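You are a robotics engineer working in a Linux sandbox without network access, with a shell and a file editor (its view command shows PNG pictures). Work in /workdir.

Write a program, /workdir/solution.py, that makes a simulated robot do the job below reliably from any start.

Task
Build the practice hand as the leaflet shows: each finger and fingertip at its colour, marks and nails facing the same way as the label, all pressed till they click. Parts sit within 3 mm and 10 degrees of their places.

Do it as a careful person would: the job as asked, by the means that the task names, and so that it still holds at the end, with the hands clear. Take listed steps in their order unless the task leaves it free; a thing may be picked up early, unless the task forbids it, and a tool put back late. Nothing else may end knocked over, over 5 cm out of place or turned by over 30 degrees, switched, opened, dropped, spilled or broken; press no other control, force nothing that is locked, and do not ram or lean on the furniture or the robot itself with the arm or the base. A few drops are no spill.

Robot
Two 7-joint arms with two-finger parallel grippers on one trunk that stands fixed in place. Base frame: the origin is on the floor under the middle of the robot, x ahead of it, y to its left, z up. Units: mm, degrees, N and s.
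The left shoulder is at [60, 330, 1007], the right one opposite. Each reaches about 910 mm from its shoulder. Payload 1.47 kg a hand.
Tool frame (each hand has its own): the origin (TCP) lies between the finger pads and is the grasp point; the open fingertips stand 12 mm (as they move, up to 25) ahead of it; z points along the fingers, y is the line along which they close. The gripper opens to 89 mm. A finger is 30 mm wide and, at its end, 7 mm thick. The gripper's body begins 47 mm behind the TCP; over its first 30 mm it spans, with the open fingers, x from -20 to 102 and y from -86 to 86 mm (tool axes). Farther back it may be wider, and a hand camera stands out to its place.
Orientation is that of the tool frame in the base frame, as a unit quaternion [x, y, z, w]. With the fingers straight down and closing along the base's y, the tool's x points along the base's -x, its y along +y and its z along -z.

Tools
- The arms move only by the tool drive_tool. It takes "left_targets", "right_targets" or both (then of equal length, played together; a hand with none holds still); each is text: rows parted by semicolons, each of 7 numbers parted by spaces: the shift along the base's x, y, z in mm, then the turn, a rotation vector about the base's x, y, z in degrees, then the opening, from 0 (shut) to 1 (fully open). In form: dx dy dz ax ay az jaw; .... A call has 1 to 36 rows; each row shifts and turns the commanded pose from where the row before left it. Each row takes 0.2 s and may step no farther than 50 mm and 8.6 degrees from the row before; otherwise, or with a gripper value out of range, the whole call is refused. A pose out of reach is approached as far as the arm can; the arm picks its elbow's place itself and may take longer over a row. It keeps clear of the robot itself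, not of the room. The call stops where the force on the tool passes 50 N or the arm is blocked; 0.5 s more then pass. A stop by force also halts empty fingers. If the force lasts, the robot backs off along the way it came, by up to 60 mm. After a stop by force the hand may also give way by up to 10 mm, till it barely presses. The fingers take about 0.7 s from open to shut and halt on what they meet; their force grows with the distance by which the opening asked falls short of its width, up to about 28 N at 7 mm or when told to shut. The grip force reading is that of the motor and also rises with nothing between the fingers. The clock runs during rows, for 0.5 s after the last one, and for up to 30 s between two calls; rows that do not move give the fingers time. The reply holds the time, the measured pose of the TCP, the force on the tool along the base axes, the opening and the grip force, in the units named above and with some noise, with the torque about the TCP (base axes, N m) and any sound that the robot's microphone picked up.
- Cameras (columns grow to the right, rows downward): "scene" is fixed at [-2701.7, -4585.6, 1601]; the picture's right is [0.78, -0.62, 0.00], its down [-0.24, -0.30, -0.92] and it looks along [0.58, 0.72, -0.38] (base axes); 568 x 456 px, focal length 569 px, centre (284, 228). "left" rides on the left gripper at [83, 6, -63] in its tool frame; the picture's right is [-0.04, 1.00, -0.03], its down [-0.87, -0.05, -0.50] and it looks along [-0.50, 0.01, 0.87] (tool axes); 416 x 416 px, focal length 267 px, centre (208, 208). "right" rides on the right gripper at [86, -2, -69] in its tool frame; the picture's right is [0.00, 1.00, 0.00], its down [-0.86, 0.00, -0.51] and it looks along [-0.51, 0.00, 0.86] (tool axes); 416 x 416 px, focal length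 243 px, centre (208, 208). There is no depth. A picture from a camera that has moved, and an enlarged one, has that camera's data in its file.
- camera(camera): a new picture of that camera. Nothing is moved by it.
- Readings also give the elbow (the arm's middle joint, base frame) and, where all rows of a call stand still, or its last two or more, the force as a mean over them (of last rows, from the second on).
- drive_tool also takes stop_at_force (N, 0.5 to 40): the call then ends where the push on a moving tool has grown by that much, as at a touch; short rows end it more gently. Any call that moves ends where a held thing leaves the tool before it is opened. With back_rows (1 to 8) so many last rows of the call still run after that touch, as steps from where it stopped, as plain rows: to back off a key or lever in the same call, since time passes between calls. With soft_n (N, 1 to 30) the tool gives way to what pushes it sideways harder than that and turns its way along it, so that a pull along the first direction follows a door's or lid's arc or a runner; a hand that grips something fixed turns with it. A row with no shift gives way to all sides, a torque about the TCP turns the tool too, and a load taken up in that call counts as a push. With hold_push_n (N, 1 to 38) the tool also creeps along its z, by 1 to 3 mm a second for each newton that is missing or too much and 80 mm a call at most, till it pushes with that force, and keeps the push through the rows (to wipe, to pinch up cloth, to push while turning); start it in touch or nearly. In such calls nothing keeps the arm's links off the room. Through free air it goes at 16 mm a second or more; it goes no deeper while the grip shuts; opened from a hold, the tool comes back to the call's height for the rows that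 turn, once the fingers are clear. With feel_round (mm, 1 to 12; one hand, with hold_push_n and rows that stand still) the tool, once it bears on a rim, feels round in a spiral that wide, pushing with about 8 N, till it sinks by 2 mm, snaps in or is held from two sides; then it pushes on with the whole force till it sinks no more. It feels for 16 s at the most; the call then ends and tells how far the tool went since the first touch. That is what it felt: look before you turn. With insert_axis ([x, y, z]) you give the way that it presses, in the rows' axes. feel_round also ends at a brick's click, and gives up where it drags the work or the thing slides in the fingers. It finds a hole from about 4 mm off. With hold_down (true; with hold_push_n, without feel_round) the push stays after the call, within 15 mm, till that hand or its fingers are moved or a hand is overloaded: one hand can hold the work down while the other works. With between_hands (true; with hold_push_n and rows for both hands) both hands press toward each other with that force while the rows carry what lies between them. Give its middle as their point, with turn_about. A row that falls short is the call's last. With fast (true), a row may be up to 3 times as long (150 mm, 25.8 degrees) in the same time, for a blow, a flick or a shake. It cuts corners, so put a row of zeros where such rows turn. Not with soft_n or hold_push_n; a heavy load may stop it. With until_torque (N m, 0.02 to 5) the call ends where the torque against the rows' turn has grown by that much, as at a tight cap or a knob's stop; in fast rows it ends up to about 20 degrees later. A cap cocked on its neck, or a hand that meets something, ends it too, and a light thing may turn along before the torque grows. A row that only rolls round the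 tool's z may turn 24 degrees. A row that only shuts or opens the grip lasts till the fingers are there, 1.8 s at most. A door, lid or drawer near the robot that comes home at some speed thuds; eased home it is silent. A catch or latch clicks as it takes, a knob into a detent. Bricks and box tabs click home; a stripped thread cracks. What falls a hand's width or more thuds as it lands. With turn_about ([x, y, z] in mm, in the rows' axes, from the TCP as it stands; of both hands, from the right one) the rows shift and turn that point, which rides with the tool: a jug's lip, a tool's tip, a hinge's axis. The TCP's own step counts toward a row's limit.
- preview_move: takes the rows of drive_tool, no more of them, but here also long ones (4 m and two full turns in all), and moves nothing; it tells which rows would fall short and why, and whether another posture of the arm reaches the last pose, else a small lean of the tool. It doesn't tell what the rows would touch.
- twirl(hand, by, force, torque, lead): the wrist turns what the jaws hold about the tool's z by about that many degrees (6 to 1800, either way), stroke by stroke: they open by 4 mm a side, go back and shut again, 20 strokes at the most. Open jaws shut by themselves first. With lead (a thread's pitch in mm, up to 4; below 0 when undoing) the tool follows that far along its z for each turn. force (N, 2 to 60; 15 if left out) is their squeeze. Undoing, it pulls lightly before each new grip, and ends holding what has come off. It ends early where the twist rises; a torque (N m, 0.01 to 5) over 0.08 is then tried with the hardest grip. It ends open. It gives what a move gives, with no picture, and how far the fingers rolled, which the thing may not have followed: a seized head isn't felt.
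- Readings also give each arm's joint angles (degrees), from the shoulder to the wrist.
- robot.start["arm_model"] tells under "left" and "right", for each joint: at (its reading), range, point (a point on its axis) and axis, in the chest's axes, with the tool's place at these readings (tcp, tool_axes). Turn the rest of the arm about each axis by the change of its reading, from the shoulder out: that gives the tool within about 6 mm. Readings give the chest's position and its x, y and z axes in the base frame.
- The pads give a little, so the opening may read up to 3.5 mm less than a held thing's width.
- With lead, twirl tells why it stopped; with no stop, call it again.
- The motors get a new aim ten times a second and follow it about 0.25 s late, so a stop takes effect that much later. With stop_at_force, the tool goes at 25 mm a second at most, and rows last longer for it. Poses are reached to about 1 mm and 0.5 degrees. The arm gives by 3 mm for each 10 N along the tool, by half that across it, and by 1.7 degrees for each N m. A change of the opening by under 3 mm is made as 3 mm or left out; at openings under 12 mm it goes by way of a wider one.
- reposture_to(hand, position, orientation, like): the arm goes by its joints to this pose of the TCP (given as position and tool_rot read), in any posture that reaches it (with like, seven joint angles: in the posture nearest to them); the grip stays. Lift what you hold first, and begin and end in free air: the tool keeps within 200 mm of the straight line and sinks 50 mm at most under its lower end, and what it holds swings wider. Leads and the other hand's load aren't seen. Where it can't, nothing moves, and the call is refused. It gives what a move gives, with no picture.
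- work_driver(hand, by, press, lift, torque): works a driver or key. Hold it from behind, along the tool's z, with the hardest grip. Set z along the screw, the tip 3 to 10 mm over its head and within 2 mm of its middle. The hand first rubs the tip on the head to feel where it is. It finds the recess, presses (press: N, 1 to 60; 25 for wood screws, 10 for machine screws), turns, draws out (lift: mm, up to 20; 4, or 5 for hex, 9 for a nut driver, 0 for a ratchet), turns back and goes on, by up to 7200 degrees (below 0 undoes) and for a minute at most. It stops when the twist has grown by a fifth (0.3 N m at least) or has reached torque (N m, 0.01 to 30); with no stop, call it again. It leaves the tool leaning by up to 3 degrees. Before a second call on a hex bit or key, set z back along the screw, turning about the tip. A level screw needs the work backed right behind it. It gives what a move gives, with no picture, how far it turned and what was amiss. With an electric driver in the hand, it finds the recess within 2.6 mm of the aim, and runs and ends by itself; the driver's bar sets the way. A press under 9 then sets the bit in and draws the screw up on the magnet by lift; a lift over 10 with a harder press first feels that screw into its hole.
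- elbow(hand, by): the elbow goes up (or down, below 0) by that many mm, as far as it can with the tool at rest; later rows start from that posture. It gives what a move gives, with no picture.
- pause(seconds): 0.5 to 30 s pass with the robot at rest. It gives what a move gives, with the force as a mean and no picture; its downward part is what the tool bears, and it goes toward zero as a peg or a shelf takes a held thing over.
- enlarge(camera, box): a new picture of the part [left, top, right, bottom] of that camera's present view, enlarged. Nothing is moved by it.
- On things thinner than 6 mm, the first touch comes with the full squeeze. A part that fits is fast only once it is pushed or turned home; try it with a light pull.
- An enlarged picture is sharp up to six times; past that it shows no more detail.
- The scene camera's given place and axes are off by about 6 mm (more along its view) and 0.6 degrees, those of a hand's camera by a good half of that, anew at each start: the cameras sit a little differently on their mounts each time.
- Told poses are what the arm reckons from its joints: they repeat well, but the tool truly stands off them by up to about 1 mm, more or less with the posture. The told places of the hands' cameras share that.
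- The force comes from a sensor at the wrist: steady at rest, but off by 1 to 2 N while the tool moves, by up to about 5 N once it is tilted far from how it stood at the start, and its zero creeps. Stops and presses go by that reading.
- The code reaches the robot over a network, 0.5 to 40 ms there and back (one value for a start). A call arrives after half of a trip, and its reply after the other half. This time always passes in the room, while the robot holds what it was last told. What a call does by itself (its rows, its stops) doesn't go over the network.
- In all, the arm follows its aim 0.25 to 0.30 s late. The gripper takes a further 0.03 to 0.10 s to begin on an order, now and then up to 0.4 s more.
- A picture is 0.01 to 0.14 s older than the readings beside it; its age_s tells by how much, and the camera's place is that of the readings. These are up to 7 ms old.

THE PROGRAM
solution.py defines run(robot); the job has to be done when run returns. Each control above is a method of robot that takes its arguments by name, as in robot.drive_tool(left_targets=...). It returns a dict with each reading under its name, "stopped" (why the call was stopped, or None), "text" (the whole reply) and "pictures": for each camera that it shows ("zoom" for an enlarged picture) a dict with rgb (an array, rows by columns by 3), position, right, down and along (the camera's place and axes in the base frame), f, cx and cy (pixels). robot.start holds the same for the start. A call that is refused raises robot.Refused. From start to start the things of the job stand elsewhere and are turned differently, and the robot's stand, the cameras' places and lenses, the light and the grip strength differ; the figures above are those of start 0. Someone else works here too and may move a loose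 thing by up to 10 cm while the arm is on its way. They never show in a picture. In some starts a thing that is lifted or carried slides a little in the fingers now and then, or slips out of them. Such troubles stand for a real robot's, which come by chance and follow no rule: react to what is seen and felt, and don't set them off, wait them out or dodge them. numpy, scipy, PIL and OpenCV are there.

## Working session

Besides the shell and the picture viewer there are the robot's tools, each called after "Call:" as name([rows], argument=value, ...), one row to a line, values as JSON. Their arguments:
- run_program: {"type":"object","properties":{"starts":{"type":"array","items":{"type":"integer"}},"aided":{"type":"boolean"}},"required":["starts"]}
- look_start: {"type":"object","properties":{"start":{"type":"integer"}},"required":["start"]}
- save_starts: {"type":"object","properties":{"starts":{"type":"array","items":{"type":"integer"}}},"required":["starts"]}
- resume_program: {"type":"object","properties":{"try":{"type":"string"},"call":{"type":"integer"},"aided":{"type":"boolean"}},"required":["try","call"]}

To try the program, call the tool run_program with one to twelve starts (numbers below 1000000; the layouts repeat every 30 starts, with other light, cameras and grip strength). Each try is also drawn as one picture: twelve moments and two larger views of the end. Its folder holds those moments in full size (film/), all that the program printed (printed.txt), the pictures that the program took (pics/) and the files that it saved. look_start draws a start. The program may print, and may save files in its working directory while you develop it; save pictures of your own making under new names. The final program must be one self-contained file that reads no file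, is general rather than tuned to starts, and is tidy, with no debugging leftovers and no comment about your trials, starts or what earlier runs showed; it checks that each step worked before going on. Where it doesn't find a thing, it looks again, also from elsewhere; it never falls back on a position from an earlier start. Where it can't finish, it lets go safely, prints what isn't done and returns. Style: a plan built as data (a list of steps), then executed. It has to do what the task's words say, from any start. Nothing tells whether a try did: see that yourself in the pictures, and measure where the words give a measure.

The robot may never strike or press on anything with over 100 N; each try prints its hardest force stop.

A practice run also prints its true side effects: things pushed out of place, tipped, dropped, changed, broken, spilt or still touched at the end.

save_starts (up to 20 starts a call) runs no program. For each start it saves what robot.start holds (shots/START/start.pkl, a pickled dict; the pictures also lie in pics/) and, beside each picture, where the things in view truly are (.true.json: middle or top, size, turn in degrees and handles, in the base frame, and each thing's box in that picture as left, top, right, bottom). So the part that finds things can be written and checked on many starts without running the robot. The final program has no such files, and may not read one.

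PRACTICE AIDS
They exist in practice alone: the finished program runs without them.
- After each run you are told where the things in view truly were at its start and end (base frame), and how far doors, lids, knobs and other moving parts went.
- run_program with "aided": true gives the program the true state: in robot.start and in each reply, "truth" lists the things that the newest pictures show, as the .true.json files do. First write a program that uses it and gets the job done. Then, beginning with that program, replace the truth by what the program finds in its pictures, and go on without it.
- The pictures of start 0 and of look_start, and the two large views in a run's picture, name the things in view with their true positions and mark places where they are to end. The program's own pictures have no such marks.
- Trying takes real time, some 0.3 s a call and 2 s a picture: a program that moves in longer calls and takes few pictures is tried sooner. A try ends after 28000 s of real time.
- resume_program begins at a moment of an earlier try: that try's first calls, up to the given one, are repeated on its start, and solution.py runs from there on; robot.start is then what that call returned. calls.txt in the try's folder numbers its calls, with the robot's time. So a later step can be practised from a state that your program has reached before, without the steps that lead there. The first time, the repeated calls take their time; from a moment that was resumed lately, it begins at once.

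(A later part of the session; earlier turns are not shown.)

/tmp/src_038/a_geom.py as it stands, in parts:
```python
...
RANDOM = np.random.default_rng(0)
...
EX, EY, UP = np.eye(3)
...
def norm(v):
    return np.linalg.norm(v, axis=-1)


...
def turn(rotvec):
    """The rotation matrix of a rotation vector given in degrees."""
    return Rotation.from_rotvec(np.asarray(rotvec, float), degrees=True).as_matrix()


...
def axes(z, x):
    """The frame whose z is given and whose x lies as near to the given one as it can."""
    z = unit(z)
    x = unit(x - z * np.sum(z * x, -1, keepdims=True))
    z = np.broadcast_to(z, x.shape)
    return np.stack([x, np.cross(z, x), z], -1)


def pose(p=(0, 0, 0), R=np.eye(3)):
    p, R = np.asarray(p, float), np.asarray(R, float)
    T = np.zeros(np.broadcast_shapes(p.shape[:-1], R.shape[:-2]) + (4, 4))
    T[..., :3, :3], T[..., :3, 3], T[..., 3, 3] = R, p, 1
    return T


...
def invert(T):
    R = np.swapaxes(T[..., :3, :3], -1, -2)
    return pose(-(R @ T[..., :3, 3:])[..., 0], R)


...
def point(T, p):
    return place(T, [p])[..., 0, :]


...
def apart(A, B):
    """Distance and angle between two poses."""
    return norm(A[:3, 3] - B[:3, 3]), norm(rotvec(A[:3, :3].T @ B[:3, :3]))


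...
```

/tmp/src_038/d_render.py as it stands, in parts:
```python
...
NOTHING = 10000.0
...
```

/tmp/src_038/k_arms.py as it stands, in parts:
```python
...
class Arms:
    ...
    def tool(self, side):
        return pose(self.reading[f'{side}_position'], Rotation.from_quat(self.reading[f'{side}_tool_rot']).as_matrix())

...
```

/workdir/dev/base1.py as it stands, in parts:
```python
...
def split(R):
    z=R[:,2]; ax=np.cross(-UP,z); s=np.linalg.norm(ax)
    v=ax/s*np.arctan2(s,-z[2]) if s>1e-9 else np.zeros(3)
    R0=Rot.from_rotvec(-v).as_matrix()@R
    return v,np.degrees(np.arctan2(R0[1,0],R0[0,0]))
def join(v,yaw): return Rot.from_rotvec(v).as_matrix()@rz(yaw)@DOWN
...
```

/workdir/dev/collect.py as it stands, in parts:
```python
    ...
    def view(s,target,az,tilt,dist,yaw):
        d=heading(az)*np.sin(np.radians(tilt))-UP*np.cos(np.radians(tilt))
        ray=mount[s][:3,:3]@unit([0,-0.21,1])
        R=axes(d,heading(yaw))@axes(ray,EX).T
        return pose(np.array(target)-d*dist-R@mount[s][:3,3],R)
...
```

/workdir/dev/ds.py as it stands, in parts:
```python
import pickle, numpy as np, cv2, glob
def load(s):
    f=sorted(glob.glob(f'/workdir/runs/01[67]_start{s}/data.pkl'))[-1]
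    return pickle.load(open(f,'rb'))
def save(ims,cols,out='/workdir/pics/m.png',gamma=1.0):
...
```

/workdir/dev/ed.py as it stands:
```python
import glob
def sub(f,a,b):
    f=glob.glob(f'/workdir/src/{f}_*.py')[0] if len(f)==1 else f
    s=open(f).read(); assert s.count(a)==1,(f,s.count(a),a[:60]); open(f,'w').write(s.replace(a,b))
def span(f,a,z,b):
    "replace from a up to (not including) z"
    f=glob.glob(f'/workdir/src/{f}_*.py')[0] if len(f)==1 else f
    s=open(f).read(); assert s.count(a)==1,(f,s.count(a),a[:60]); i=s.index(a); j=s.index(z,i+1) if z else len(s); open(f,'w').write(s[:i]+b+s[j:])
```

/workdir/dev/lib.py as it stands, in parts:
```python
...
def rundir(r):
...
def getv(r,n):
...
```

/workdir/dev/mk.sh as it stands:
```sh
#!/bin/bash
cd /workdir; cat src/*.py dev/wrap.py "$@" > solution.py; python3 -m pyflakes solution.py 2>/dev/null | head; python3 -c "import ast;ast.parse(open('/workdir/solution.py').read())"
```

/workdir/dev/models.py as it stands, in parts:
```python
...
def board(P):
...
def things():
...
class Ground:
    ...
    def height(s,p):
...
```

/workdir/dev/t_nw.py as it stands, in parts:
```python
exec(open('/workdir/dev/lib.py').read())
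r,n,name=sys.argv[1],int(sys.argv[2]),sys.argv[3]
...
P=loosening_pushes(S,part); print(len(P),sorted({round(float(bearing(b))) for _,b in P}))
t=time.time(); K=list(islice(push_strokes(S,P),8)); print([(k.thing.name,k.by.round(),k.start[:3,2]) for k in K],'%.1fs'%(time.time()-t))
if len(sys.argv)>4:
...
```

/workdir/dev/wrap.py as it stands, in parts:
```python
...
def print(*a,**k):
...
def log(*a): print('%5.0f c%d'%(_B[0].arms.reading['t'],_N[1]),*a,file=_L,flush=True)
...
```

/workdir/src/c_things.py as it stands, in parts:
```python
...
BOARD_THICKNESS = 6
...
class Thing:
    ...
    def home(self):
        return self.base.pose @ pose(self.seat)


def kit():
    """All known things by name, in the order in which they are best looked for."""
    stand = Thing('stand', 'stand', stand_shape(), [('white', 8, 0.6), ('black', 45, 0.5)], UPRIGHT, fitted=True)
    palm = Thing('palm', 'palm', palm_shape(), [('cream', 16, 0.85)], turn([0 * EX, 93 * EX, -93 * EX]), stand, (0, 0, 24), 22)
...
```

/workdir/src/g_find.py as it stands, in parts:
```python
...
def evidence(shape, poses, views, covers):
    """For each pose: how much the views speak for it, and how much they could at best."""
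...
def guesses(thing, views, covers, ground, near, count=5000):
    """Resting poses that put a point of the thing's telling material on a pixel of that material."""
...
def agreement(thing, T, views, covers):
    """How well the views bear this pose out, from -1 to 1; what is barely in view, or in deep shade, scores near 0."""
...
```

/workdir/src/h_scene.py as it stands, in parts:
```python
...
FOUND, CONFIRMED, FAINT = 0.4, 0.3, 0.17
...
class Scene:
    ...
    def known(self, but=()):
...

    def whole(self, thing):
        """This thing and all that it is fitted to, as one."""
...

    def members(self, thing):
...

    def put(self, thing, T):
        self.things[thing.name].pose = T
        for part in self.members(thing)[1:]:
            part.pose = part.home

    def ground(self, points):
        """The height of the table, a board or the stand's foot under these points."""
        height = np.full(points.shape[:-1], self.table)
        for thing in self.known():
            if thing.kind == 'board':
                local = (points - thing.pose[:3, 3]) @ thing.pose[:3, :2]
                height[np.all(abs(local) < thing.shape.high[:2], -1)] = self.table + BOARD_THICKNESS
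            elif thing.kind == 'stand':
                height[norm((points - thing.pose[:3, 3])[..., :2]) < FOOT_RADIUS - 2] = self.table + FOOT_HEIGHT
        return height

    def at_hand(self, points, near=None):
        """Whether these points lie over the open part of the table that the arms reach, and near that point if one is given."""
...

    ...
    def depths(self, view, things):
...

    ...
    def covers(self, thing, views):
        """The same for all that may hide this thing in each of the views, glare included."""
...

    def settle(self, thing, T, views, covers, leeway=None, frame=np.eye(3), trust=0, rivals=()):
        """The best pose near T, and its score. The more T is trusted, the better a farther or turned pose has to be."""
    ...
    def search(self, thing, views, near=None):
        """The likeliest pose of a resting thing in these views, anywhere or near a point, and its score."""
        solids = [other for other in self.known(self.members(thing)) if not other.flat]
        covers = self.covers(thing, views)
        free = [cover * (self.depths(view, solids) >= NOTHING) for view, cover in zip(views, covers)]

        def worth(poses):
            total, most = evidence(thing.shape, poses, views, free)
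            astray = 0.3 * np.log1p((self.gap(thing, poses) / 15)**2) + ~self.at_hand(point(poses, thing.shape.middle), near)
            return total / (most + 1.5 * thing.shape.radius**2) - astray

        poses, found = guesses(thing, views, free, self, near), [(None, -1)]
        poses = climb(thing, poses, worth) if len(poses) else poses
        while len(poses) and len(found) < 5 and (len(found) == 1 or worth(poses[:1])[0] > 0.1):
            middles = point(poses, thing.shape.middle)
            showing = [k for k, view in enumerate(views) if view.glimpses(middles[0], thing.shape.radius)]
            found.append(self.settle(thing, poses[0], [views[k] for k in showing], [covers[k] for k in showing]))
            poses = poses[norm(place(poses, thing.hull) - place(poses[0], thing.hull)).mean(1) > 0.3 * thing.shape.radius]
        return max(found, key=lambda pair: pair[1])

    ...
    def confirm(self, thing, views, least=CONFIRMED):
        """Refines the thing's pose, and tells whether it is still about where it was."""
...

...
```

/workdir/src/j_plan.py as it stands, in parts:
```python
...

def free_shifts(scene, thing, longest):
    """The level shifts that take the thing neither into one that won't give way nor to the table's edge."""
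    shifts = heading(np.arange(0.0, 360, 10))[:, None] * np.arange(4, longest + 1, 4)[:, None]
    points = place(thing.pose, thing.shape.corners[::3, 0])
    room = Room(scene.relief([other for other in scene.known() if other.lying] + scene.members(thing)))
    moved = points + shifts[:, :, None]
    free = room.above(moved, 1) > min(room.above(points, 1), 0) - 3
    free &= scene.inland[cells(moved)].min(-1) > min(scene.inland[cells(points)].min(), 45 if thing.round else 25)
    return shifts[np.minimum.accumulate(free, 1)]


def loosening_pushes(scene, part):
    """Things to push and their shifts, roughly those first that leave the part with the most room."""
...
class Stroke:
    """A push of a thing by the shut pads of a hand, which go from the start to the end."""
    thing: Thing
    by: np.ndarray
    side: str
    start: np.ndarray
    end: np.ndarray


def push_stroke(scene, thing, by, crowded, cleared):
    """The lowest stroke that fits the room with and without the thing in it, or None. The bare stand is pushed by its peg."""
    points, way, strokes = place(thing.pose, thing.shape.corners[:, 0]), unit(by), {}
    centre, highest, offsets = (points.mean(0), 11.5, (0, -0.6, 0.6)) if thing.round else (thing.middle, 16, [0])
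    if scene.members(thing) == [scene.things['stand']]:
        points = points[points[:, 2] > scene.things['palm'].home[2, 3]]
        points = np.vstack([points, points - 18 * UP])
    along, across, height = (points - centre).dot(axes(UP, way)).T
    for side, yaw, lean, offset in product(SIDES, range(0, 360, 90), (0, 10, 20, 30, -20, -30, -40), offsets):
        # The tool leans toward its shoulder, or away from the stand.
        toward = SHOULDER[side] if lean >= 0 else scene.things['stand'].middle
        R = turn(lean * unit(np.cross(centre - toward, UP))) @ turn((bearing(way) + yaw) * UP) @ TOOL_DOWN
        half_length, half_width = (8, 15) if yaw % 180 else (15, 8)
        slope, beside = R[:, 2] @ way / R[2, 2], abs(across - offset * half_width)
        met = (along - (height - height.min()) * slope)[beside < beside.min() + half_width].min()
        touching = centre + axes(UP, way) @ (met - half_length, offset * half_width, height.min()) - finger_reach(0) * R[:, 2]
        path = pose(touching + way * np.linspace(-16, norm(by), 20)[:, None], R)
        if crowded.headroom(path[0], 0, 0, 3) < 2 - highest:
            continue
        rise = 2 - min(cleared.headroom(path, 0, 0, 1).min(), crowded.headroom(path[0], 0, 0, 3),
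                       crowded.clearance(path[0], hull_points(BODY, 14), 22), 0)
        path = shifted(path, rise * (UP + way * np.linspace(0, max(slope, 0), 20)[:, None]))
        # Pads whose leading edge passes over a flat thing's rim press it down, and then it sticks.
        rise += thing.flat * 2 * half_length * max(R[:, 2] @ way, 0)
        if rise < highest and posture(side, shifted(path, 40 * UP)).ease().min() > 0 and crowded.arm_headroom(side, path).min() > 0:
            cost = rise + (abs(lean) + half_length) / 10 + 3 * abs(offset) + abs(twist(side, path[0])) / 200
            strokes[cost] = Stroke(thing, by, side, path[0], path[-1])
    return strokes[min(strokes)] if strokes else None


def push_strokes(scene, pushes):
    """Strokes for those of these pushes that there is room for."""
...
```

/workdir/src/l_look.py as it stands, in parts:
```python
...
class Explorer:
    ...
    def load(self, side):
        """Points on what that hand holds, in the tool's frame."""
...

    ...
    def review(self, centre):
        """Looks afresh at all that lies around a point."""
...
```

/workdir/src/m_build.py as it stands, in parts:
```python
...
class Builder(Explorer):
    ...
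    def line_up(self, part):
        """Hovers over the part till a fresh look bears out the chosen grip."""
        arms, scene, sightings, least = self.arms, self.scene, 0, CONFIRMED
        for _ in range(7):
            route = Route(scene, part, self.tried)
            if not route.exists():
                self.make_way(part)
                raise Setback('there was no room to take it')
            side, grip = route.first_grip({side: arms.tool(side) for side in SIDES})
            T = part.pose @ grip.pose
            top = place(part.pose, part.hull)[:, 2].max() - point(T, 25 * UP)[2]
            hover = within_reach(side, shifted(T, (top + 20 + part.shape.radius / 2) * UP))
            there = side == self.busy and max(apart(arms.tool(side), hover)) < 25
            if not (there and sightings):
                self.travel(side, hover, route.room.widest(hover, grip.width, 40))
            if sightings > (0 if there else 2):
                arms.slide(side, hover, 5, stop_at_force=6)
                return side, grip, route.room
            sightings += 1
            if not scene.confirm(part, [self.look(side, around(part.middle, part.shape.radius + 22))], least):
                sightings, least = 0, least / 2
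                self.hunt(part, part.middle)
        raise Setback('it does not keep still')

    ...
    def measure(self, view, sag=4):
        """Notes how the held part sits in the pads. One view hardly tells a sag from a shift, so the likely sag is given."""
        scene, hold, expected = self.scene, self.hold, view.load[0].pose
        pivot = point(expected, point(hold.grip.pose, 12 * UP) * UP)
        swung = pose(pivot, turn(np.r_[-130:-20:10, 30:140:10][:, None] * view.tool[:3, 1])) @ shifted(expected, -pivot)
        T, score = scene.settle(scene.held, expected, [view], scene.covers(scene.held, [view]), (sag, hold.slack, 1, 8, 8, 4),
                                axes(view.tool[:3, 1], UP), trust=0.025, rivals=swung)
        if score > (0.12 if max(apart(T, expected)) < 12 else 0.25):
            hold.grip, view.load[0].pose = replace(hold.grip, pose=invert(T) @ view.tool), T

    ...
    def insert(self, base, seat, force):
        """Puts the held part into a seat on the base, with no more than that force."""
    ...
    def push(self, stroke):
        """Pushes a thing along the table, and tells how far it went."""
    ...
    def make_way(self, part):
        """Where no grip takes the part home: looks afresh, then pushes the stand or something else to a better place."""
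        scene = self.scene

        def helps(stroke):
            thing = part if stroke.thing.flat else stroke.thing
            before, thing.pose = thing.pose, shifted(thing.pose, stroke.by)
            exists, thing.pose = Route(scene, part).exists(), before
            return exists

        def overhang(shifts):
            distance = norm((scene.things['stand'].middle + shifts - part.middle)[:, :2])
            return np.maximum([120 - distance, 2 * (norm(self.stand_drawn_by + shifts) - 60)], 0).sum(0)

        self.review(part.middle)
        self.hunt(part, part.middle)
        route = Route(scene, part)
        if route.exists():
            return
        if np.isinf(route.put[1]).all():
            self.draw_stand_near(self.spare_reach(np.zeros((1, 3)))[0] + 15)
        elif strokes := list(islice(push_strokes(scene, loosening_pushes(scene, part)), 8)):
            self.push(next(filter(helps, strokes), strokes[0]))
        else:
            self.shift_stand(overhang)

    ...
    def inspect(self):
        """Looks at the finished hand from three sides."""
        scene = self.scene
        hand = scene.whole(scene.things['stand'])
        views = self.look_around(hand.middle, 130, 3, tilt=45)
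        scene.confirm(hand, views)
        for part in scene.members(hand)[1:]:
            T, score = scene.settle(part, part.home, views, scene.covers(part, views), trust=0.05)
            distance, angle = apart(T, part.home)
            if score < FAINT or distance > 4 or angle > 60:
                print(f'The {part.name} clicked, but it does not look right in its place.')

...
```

View /workdir/pics/m.png

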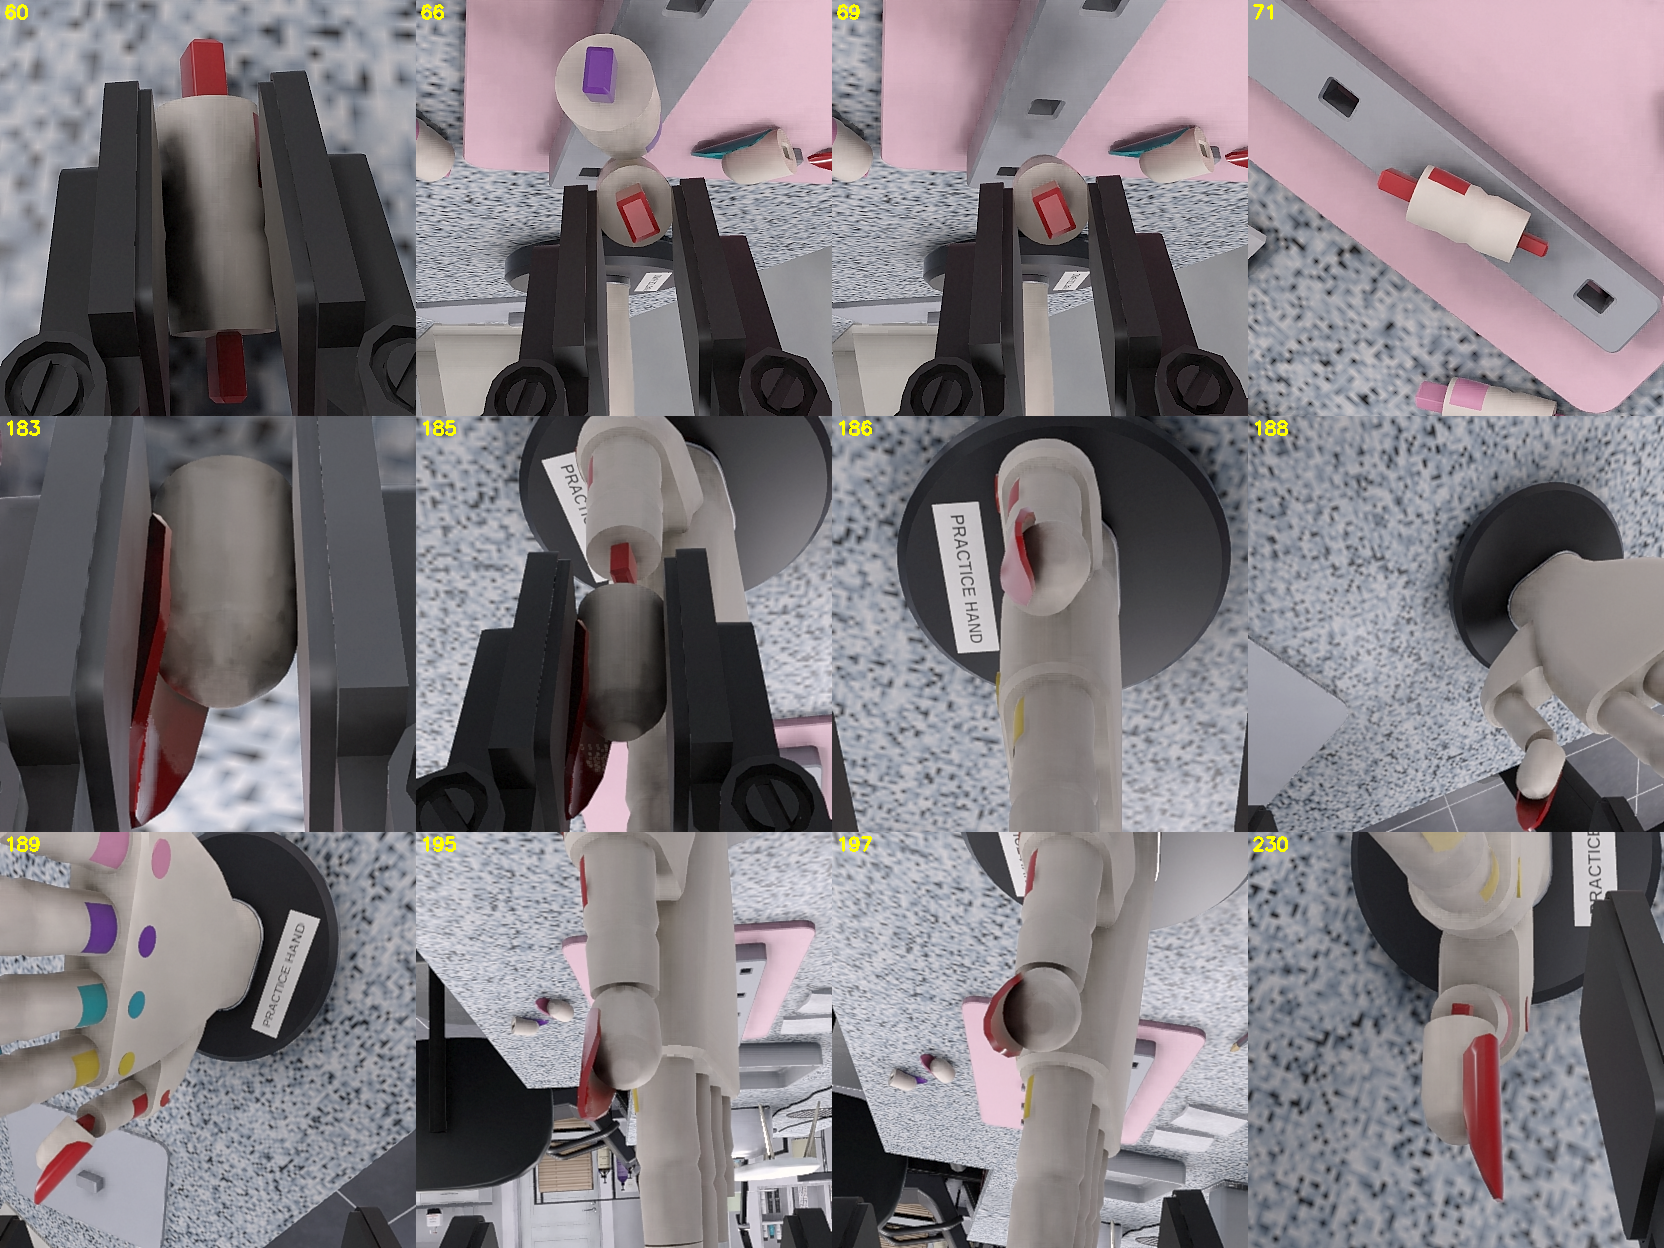

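```bash
cd /workdir; export OMP_NUM_THREADS=1; python3 - <<'E'
import pickle,glob
last={}
for f in sorted(glob.glob('runs/038_start70/v*.pkl'))[8:80]:
    d=pickle.load(open(f,'rb'))
    for n,t in d['truth'].items():
        if 'finger' in n or 'board' in n:
            c=t.get('centre')
            if n in last and max(abs(a-b) for a,b in zip(last[n][0],c))>4 and f[-7:-4]>'058': print(f[-7:-4],n,last[n],c)
            last[n]=(c,f[-7:-4])
E
grep "inhand" runs/03[5-8]*/log.txt | awk '{for(i=1;i<=NF;i++) if($i=="inhand" && $(i+2)<0.27) print}' | sed 's/runs.//; s/.log.txt: *[0-9]* c[0-9]* *inhand//; s/  */ /g' | cut -c1-110; grep -c inhand runs/03[5-8]*/log.txt | awk -F: '{s+=$2} END{print s}'
```

```text
061 plastic ring finger ([692.0, -122.0, 813.0], '060') [729.0, -171.0, 815.0]
061 red fingertip ([596.0, -90.0, 783.0], '060') [620.0, -123.0, 783.0]
061 yellow fingertip ([600.0, -305.0, 783.0], '060') [642.0, -341.0, 783.0]
061 teal fingertip ([648.0, -91.0, 783.0], '060') [669.0, -122.0, 783.0]
061 pink fingertip ([565.0, -179.0, 783.0], '060') [572.0, -198.0, 777.0]
061 pink parts board ([653.0, -173.0, 778.0], '060') [685.0, -216.0, 778.0]
066 plastic ring finger ([729.0, -171.0, 815.0], '065') [736.0, -196.0, 804.0]
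067 plastic ring finger ([736.0, -196.0, 804.0], '066') [746.0, -199.0, 804.0]
068 plastic ring finger ([746.0, -199.0, 804.0], '067') [871.0, -163.0, 778.0]
035_start104 v28 0.21 d[0.1 0.7 1.8] r[-0.1 0.1 2. ] err[0 1 0]
035_start104 v30 0.25 d[-0.3 0.4 0.1] r[-1.7 0.8 0.2] err[-5 -1 1]
035_start104 v35 0.26 d[-0.8 0.5 0.1] r[ 0. 0.7 -0. ] err[ 1 -1 -1]
035_start104 v49 0.24 d[ 0.5 0.4 -1.1] r[ 0.4 -0.9 -0.6] err[ 1 -1 1]
035_start104 v72 0.26 d[-0.1 -0.1 0.1] r[-0.1 0.2 0.1] err[ 1 -1 0]
035_start104 v87 0.12 d[ 0.5 0.1 -0.2] r[ 0.4 -1.2 6.6] err[ 0 -1 0]
035_start104 v95 0.26 d[0. 0.1 0.1] r[-0.1 0.4 3.6] err[1 0 0]
035_start104 v116 0.26 d[-1.2 0.3 -0. ] r[0.6 4.3 2.5] err[ 1 -1 0]
035_start104 v118 0.12 d[ 0.3 0. -0. ] r[-0.1 -0.6 -1.7] err[0 1 0]
035_start107 v118 0.20 d[-0.1 -0.6 -0.1] r[-2.7 0.5 -0.1] err[ 1 0 -1]
035_start109 v147 0.20 d[-0.3 0.5 -0.3] r[1.3 1.3 1.6] err[ 0 1 -1]
035_start75 v78 0.16 d[-3.4 1.9 -4.9] r[ 16.5 1.3 148.3] err[-3 1 3]
035_start91 v21 0.16 d[ 1.1 1.3 -7. ] r[ 3.8 -3.2 14.3] err[-5 14 7]
035_start92 v22 0.22 d[-0. 0.3 -2.4] r[0.4 0.2 0.2] err[0 0 0]
035_start92 v93 0.22 d[-0.1 0.1 -0.1] r[0. 0.2 0.3] err[0 0 0]
035_start92 v97 0.15 d[-0.4 -0.1 0.3] r[-0.1 1.2 -0.3] err[-1 0 -1]
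035_start97 v123 0.22 d[ 0.3 0. -0.1] r[-0.3 -0.9 -1.5] err[ 1 -1 -2]
035_start97 v125 0.25 d[ 0.2 0.3 -0.2] r[-0.7 0.3 3.5] err[-1 -1 -1]
036_start100 v31 0.21 d[-1.2 -0.4 -0.2] r[-0.3 0.6 1.1] err[ 0 -1 0]
036_start100 v32 0.24 d[ 0.3 -0.6 -0.1] r[-0.4 -0.2 -0.1] err[ 0 0 -1]
036_start104 v28 0.22 d[ 0.3 -0. 0.1] r[ 0.4 -0. -1.5] err[1 0 0]
036_start104 v34 0.21 d[ 0.2 -0.2 0.1] r[-0.3 -0. 0.4] err[1 0 0]
036_start104 v54 0.22 d[-0.6 -1.1 0.9] r[-0.7 0.5 1.3] err[-1 1 -1]
036_start104 v55 0.19 d[ 0.2 -0.1 0.2] r[ 0. 0.3 -0.2] err[-1 -1 -1]
036_start104 v57 0.23 d[-1. -3.6 -0.1] r[-2.5 0.7 -0.3] err[3 3 0]
036_start47 v25 0.23 d[ 0.5 -0.7 1.4] r[-0.8 0.5 2.2] err[-1 -1 -2]
036_start47 v26 0.24 d[ 0.2 -0.1 0.7] r[-0.2 0. -0. ] err[ 0 -1 -1]
037_start104 v31 0.18 d[ 2.8 -0.8 1.2] r[-1. -3. 0.5] err[2 0 0]
037_start104 v33 0.21 d[-3.1 0.9 -0.6] r[-0.7 2.6 5.7] err[-2 -2 -1]
037_start104 v36 0.24 d[-3.8 -0.5 1.8] r[ 0.7 3.6 -4.3] err[-4 -2 2]
037_start104 v117 0.26 d[-0.1 0. 0.1] r[0.1 0.2 0.3] err[1 0 1]
037_start104 v119 0.26 d[0.3 0.6 0. ] r[ 0.6 -0.9 0.3] err[ 1 -1 0]
037_start104 v142 0.13 d[ 0.1 -0.7 0.3] r[-2. -2.9 0.7] err[0 1 0]
037_start104 v148 0.17 d[-0.5 -0.1 0. ] r[-0.1 1.3 -0.2] err[1 0 0]
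037_start109 v107 0.25 d[-0.3 0.3 -0.3] r[ 0.5 1.3 -0.2] err[ 0 1 -2]
037_start45 v126 0.19 d[ 0. -0. -0.1] r[-0.3 0.5 -0.5] err[ 2 -1 -1]
037_start45 v135 0.25 d[ 0.1 0.1 -0.1] r[-0. 0.3 0.6] err[1 1 0]
037_start45 v151 0.25 d[ 0.1 -0.4 -0.3] r[-1.3 0.3 -1.7] err[ 1 -1 0]
037_start47 v181 0.26 d[-0.2 0. 0.1] r[0.4 0.7 0.4] err[ 1 0 -1]
037_start47 v212 0.19 d[ 0.2 -0.3 0.1] r[-1.1 -1.4 -1.6] err[0 0 0]
037_start75 v145 0.24 d[ 0.3 0.1 -0. ] r[ 0. -1.1 -0.6] err[ 1 0 -1]
037_start91 v92 0.23 d[-1. 0.6 0. ] r[ 2. 2. -1.] err[ 5 4 -14]
037_start91 v94 0.26 d[ 17. -22.8 7. ] r[-23. -18.3 1.6] err[ 11 10 -12]
037_start92 v82 0.19 d[-0. -0.1 -0.2] r[-0. 0.2 -1.3] err[0 1 0]
037_start92 v96 0.18 d[ 0.5 -0.2 0.3] r[-0.3 -0.4 -3.1] err[ 0 1 -1]
037_start92 v118 0.24 d[ 0.2 0.1 -0. ] r[ 0.5 -0.9 -0.2] err[0 0 0]
037_start92 v122 0.24 d[-0.1 -0. 0.1] r[-0.2 0.4 -0.1] err[-1 0 -1]
037_start97 v104 0.26 d[ 0.3 -0. -0.1] r[-0.3 -0.8 -1.3] err[ 1 -1 -1]
037_start97 v106 0.24 d[ 0.1 0.3 -0.1] r[-1. -0. 3.7] err[ 0 0 -1]
038_start105 v129 0.20 d[-0.2 -0.1 -0.1] r[ 0.1 -1. -1. ] err[ 0 0 -1]
038_start70 v66 0.11 d[21.3 5.9 10.4] r[ 13.1 -60. 4.4] err[ 1 -7 20]
038_start70 v69 0.12 d[21.3 5.6 9.9] r[ 15.1 -61.1 0.2] err[ 1 -7 18]
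038_start77 v255 0.24 d[ 0.2 -0.3 0.1] r[-1.1 -1. -0.5] err[1 0 0]
038_start78 v71 0.26 d[2.4 1.2 1.7] r[ 2.4 -2.9 -6.8] err[-1 -1 -1]
038_start78 v74 0.26 d[2.3 1.2 4.6] r[ -0.2 -1.2 -35.3] err[ 0 -4 2]
038_start96 v110 0.26 d[-0.2 0. -0.1] r[-0.2 0.5 0. ] err[ 0 -1 -1]
038_start98 v114 0.19 d[ 0.3 1.1 -0.3] r[ 0.7 0.6 -2.7] err[ 0 -1 -2]
1703
```

```bash
cd /workdir; export OMP_NUM_THREADS=1; cat > /tmp/t.py <<'E'
exec(open('/workdir/dev/lib.py').read())
import re
out=[]
for f in sorted(glob.glob('runs/03[5-8]*/log.txt')):
    for l in open(f):
        m=re.search(r'inhand v(\d+) (\S+) d\[(.*?)\] r\[(.*?)\] ?(.*)',l)
        if not m: continue
        big=max(norm(np.array(m[k].split(),float)) for k in (3,4))>12
        if big or float(m[2])<0.17:
            v,S=getv(f.split('/')[1],int(m[1])); t=v.load[0]
            a=agreement(S.held,t.pose,[v],S.covers(S.held,[v]))
            out.append((float(m[2]),'%s v%s %s q%s exp%.2f r[%s] %s'%(f.split('/')[1].replace('start',''),m[1],t.name,m[2],a,' '.join('%.0f'%float(x) for x in m[4].split()),' '.join(m[5].split()))))
for q,l in sorted(out)[:24]: print(l)
print(len(out))
E
python3 /tmp/t.py
```

```text
038_70 v66 red finger q0.11 exp-0.35 r[13 -60 4] err[ 1 -7 20]
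035_104 v118 red tip q0.12 exp0.15 r[-0 -1 -2] err[0 1 0]
035_104 v87 teal tip q0.12 exp0.03 r[0 -1 7] err[ 0 -1 0]
038_70 v69 red finger q0.12 exp-0.31 r[15 -61 0] err[ 1 -7 18]
037_104 v142 red tip q0.13 exp0.13 r[-2 -3 1] err[0 1 0]
035_92 v97 red tip q0.15 exp0.21 r[-0 1 -0] err[-1 0 -1]
035_75 v78 red finger q0.16 exp-0.05 r[16 1 148] err[-3 1 3]
035_91 v21 palm q0.16 exp0.09 r[4 -3 14] err[-5 14 7]
037_91 v94 purple finger q0.26 exp0.10 r[-23 -18 2] err[ 11 10 -12]
038_78 v74 pink finger q0.26 exp0.21 r[-0 -1 -35] err[ 0 -4 2]
037_45 v113 red tip q0.29 exp0.31 r[-1 3 -14] err[ 1 -1 0]
038_98 v115 purple tip q0.37 exp0.22 r[-1 -1 15] err[ 0 1 -1]
037_91 v96 purple finger q0.39 exp0.23 r[4 8 -65] err[ 4 2 -16]
038_78 v76 pink finger q0.41 exp0.28 r[27 -18 25] err[ 5 -3 5]
038_70 v49 teal finger q0.42 exp0.30 r[0 0 -13] err[ 0 1 -2]
038_70 v159 yellow tip q0.43 exp0.38 r[10 6 69] err[-3 -2 -2]
038_98 v83 teal tip q0.48 exp0.36 r[2 -2 -14] err[-1 0 0]
035_100 v86 teal tip q0.49 exp0.45 r[-4 -2 17] err[-3 -1 1]
037_64 v103 pink tip q0.51 exp0.34 r[0 -0 -91] err[1 0 0]
035_101 v35 teal finger q0.53 exp0.43 r[2 -0 14] err[ 0 1 -2]
037_47 v176 yellow tip q0.54 exp0.54 r[-8 1 22] err[-1 -1 -1]
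037_64 v78 teal tip q0.64 exp0.45 r[-10 1 20] err[ 0 0 -1]
035_97 v72 red finger q0.69 exp0.69 r[-0 0 13] err[ 0 0 -1]
23
```

```bash
cd /workdir; export OMP_NUM_THREADS=1; python3 - <<'E'
import sys; sys.path.insert(0,'dev')
from ed import *
span('m',"        T, score = scene.settle(scene.held, expected","            hold.grip, view","""        covers = scene.covers(scene.held, [view])
        T, score = scene.settle(scene.held, expected, [view], covers, (sag, hold.slack, 1, 8, 8, 4),
                                axes(view.tool[:3, 1], UP), trust=0.025, rivals=swung)
        if score > (0.12 if max(apart(T, expected)) < 12 else 0.25) + min(agreement(scene.held, expected, [view], covers), 0):
""")
sub('h',"""    def put(self, thing, T):
        self.things[thing.name].pose = T
""",'''    def put(self, thing, T):
        """Notes a thing's new pose. What is fitted to it, or rests on the rack, goes along."""
        if thing.name == 'rack' and thing.pose is not None and max(apart(thing.pose, T)) > 5:
            for part in self.known():
                if part.round and thing.spans(part.middle):
                    part.pose = T @ invert(thing.pose) @ part.pose
        self.things[thing.name].pose = T
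''')
sub('h',"""                local = (points - thing.pose[:3, 3]) @ thing.pose[:3, :2]
                height[np.all(abs(local) < thing.shape.high[:2], -1)] = self.table + BOARD_THICKNESS
""","""                height[thing.spans(points)] = self.table + BOARD_THICKNESS
""")
sub('src/c_things.py',"""        return self.base.pose @ pose(self.seat)
""",'''        return self.base.pose @ pose(self.seat)

    def spans(self, points):
        """Whether these points lie over this board."""
        return np.all(abs((points - self.pose[:3, 3]) @ self.pose[:3, :2]) < self.shape.high[:2], -1)
''')
sub('m',"""                sightings, least = 0, least / 2
""","""                sightings, least = 0, least / 2
                self.review(part.middle)
""")
span('h',"        def worth(poses):","        poses = climb",'''        def worth(poses):
            total, most = evidence(thing.shape, poses, views, free)
            middles, gap = point(poses, thing.shape.middle), abs(self.gap(thing, poses))
            if perched:
                gap = np.minimum(gap, norm(middles - thing.middle) / 3)
            return total / (most + 1.5 * thing.shape.radius**2) - 0.3 * np.log1p((gap / 15)**2) - ~self.at_hand(middles, near)

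        poses, found = guesses(thing, views, free, self, near), [(None, -1)]
        if perched:
            poses = np.concatenate([poses, thing.pose @ pose(RANDOM.normal(0, 4, (900, 3)), turn(RANDOM.normal(0, 25, (900, 3))))])
''')
sub('h',"""        free = [cover * (self.depths(view, solids) >= NOTHING) for view, cover in zip(views, covers)]
""","""        free = [cover * (self.depths(view, solids) >= NOTHING) for view, cover in zip(views, covers)]
        perched = thing.pose is not None and self.gap(thing, thing.pose) > 4
""")
sub('h',"The likeliest pose of a resting thing in these views, anywhere or near a point, and its score.","A thing's likeliest pose and its score: at rest, anywhere or near a point, or askew where it was perched.")
E
cat > /tmp/t.py <<'E'
exec(open('/workdir/dev/lib.py').read())
for ns in ((187,188,189),(198,199,200),(212,213,214)):
    V=[getv('038_start70',n)[0] for n in ns]; S=getv('038_start70',187)[1]; t=S.things['red tip']
    tr=pickle.load(open('runs/038_start70/v%03d.pkl'%ns[-1],'rb'))['truth']['red fingertip']['centre']
    T,q=S.search(t,V,t.middle); print(q,point(T,t.shape.middle)-tr,T[:3,2])
E
python3 /tmp/t.py
```

```text
0.7608521488828724 [ 0.16 -0.27 -0.39] [0.04 0.71 0.71]
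0.7104460679967832 [ 0.22  0.58 -0.3 ] [-0.02  0.81  0.59]
0.7044064909852918 [ 0.45  0.7  -0.34] [-0.02  0.81  0.59]
```

```bash
cd /workdir; export OMP_NUM_THREADS=1; python3 - <<'E'
import sys; sys.path.insert(0,'dev')
from ed import *
sub('j','''A push of a thing by the shut pads of a hand, which go from the start to the end."""''','''A push of a thing by the shut pads of a hand, which go from the start to the end and meet it that high up."""''')
sub('j',"""    end: np.ndarray
""","""    end: np.ndarray
    rise: float
""")
sub('j',"centre, highest, offsets = (points.mean(0), 11.5, (0, -0.6, 0.6)) if thing.round else (thing.middle, 16, [0])","centre, offsets = (points.mean(0), (0, -0.6, 0.6)) if thing.round else (thing.middle, [0])")
sub('j',"< 2 - highest:","< 2 - HIGHEST_PUSH:")
sub('j',"rise < highest and","rise < HIGHEST_PUSH and")
sub('j',"path[0], path[-1])","path[0], path[-1], rise)")
sub('j',"def free_shifts(","HIGHEST_PUSH = 16\n\n\ndef free_shifts(")
sub('m',"""        elif strokes := list(islice(push_strokes(scene, loosening_pushes(scene, part)), 8)):
            self.push(next(filter(helps, strokes), strokes[0]))""","""        elif strokes := sorted(islice(push_strokes(scene, loosening_pushes(scene, part)), 30), key=lambda stroke: max(stroke.rise, 10.5)):
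            self.push(next(filter(helps, strokes[:10]), strokes[0]))""")
E
sed -i 's/K=list(islice(push_strokes(S,P),8)); print(\[(k.thing.name,k.by.round(),k.start\[:3,2\]) for k in K\]/K=sorted(islice(push_strokes(S,P),30),key=lambda k:max(k.rise,10.5))[:6]; print([(k.thing.name,k.by.round().tolist(),round(k.rise)) for k in K]/' dev/t_nw.py
python3 dev/t_nw.py 038_start77 96 "pink finger" &  python3 dev/t_nw.py 038_start77 200 "teal tip"; wait; cat > /tmp/t.py <<'E'
exec(open('/workdir/dev/lib.py').read())
for r in sys.argv[1:]:
    N=len(glob.glob(rundir(r)+'/v*.pkl')); V=[getv(r,n)[0] for n in (N-2,N-1,N)]; S=getv(r,N)[1]
    hand=S.whole(S.things['stand']); S.confirm(hand,V); o=[]
    for part in S.members(hand)[1:]:
        T,q=S.settle(part,part.home,V,S.covers(part,V),trust=.05); o.append('%s %.2f %.1f %.0f|'%(part.name[:3],q,*apart(T,part.home)))
    print(r,*o)
E
python3 /tmp/t.py 038_start96 038_start70 & python3 /tmp/t.py 038_start73 037_start104; wait
```

```text
exists False takeable 0 min inf 1.4s
90 [-140, -130, -120, -110, -100, -90, -80, -70, -60, -50, -40, -30, -20, -10, 0, 10, 20, 30, 40, 50]
[('teal tip', [34.0, 12.0, 0.0], 10), ('teal tip', [30.0, 11.0, 0.0], 10), ('teal tip', [26.0, 10.0, 0.0], 10), ('teal tip', [23.0, 8.0, 0.0], 10), ('teal tip', [19.0, 7.0, 0.0], 10), ('teal tip', [15.0, 5.0, 0.0], 10)] 5.2s
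exists False takeable 0 min inf 1.3s
267 [-100, -90, -80, -70, -60, -50, -40, -30, -20, -10, 0, 10, 20, 30, 40, 50, 60, 70, 80, 90, 100, 110, 120]
[('pink finger', [15.0, 13.0, 0.0], 15), ('pink finger', [14.0, 8.0, 0.0], 15), ('pink finger', [12.0, 21.0, 0.0], 15), ('pink finger', [13.0, 15.0, 0.0], 15), ('pink finger', [8.0, 23.0, 0.0], 15), ('pink finger', [10.0, 12.0, 0.0], 15)] 20.0s
038_start73 pal 0.63 1.0 0| red 0.51 1.4 9| yel 0.64 0.2 0| tea 0.54 0.3 1| pur 0.55 0.1 1| pin 0.66 0.1 2| red 0.79 0.5 2| yel 0.78 0.2 2| tea 0.76 0.2 2| pur 0.76 0.3 1| pin 0.72 0.3 2|
037_start104 pal 0.00 0.0 0| red 0.00 0.0 0| yel 0.00 0.0 0| tea 0.00 0.0 0| pur 0.00 0.0 0| pin 0.00 0.0 0| yel 0.00 0.0 0| tea 0.00 0.0 0|
038_start96 pal 0.68 1.4 0| red 0.44 1.2 4| yel 0.57 0.3 4| tea 0.58 10.0 6| pur 0.54 0.4 2| pin 0.59 0.4 9| red 0.72 0.8 4| yel 0.72 0.4 2| tea 0.73 0.4 1| pur 0.68 0.4 2| pin 0.44 0.4 1|
038_start70 pal 0.69 1.2 1| red 0.59 0.3 2| yel 0.60 0.4 0| tea 0.53 0.2 3| pur 0.56 0.2 2| pin 0.64 0.4 3| red 0.82 0.1 4| yel 0.77 0.1 1| tea 0.77 0.3 2| pur 0.75 0.3 2| pin 0.70 0.2 1|
```

```bash
cd /workdir; export OMP_NUM_THREADS=1; python3 - <<'E'
import sys; sys.path.insert(0,'dev')
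from ed import *
sub('m',"""            if score < FAINT or distance > 4 or angle > 60:""","""            # A finger's ends hardly show between palm and tip, so its tip tells where it sits.
            if score < FAINT or angle > 60 or distance > 4 and part.kind != 'finger':""")
E
dev/mk.sh; cp -r src /tmp/src_039
```

```text
(no output)
```

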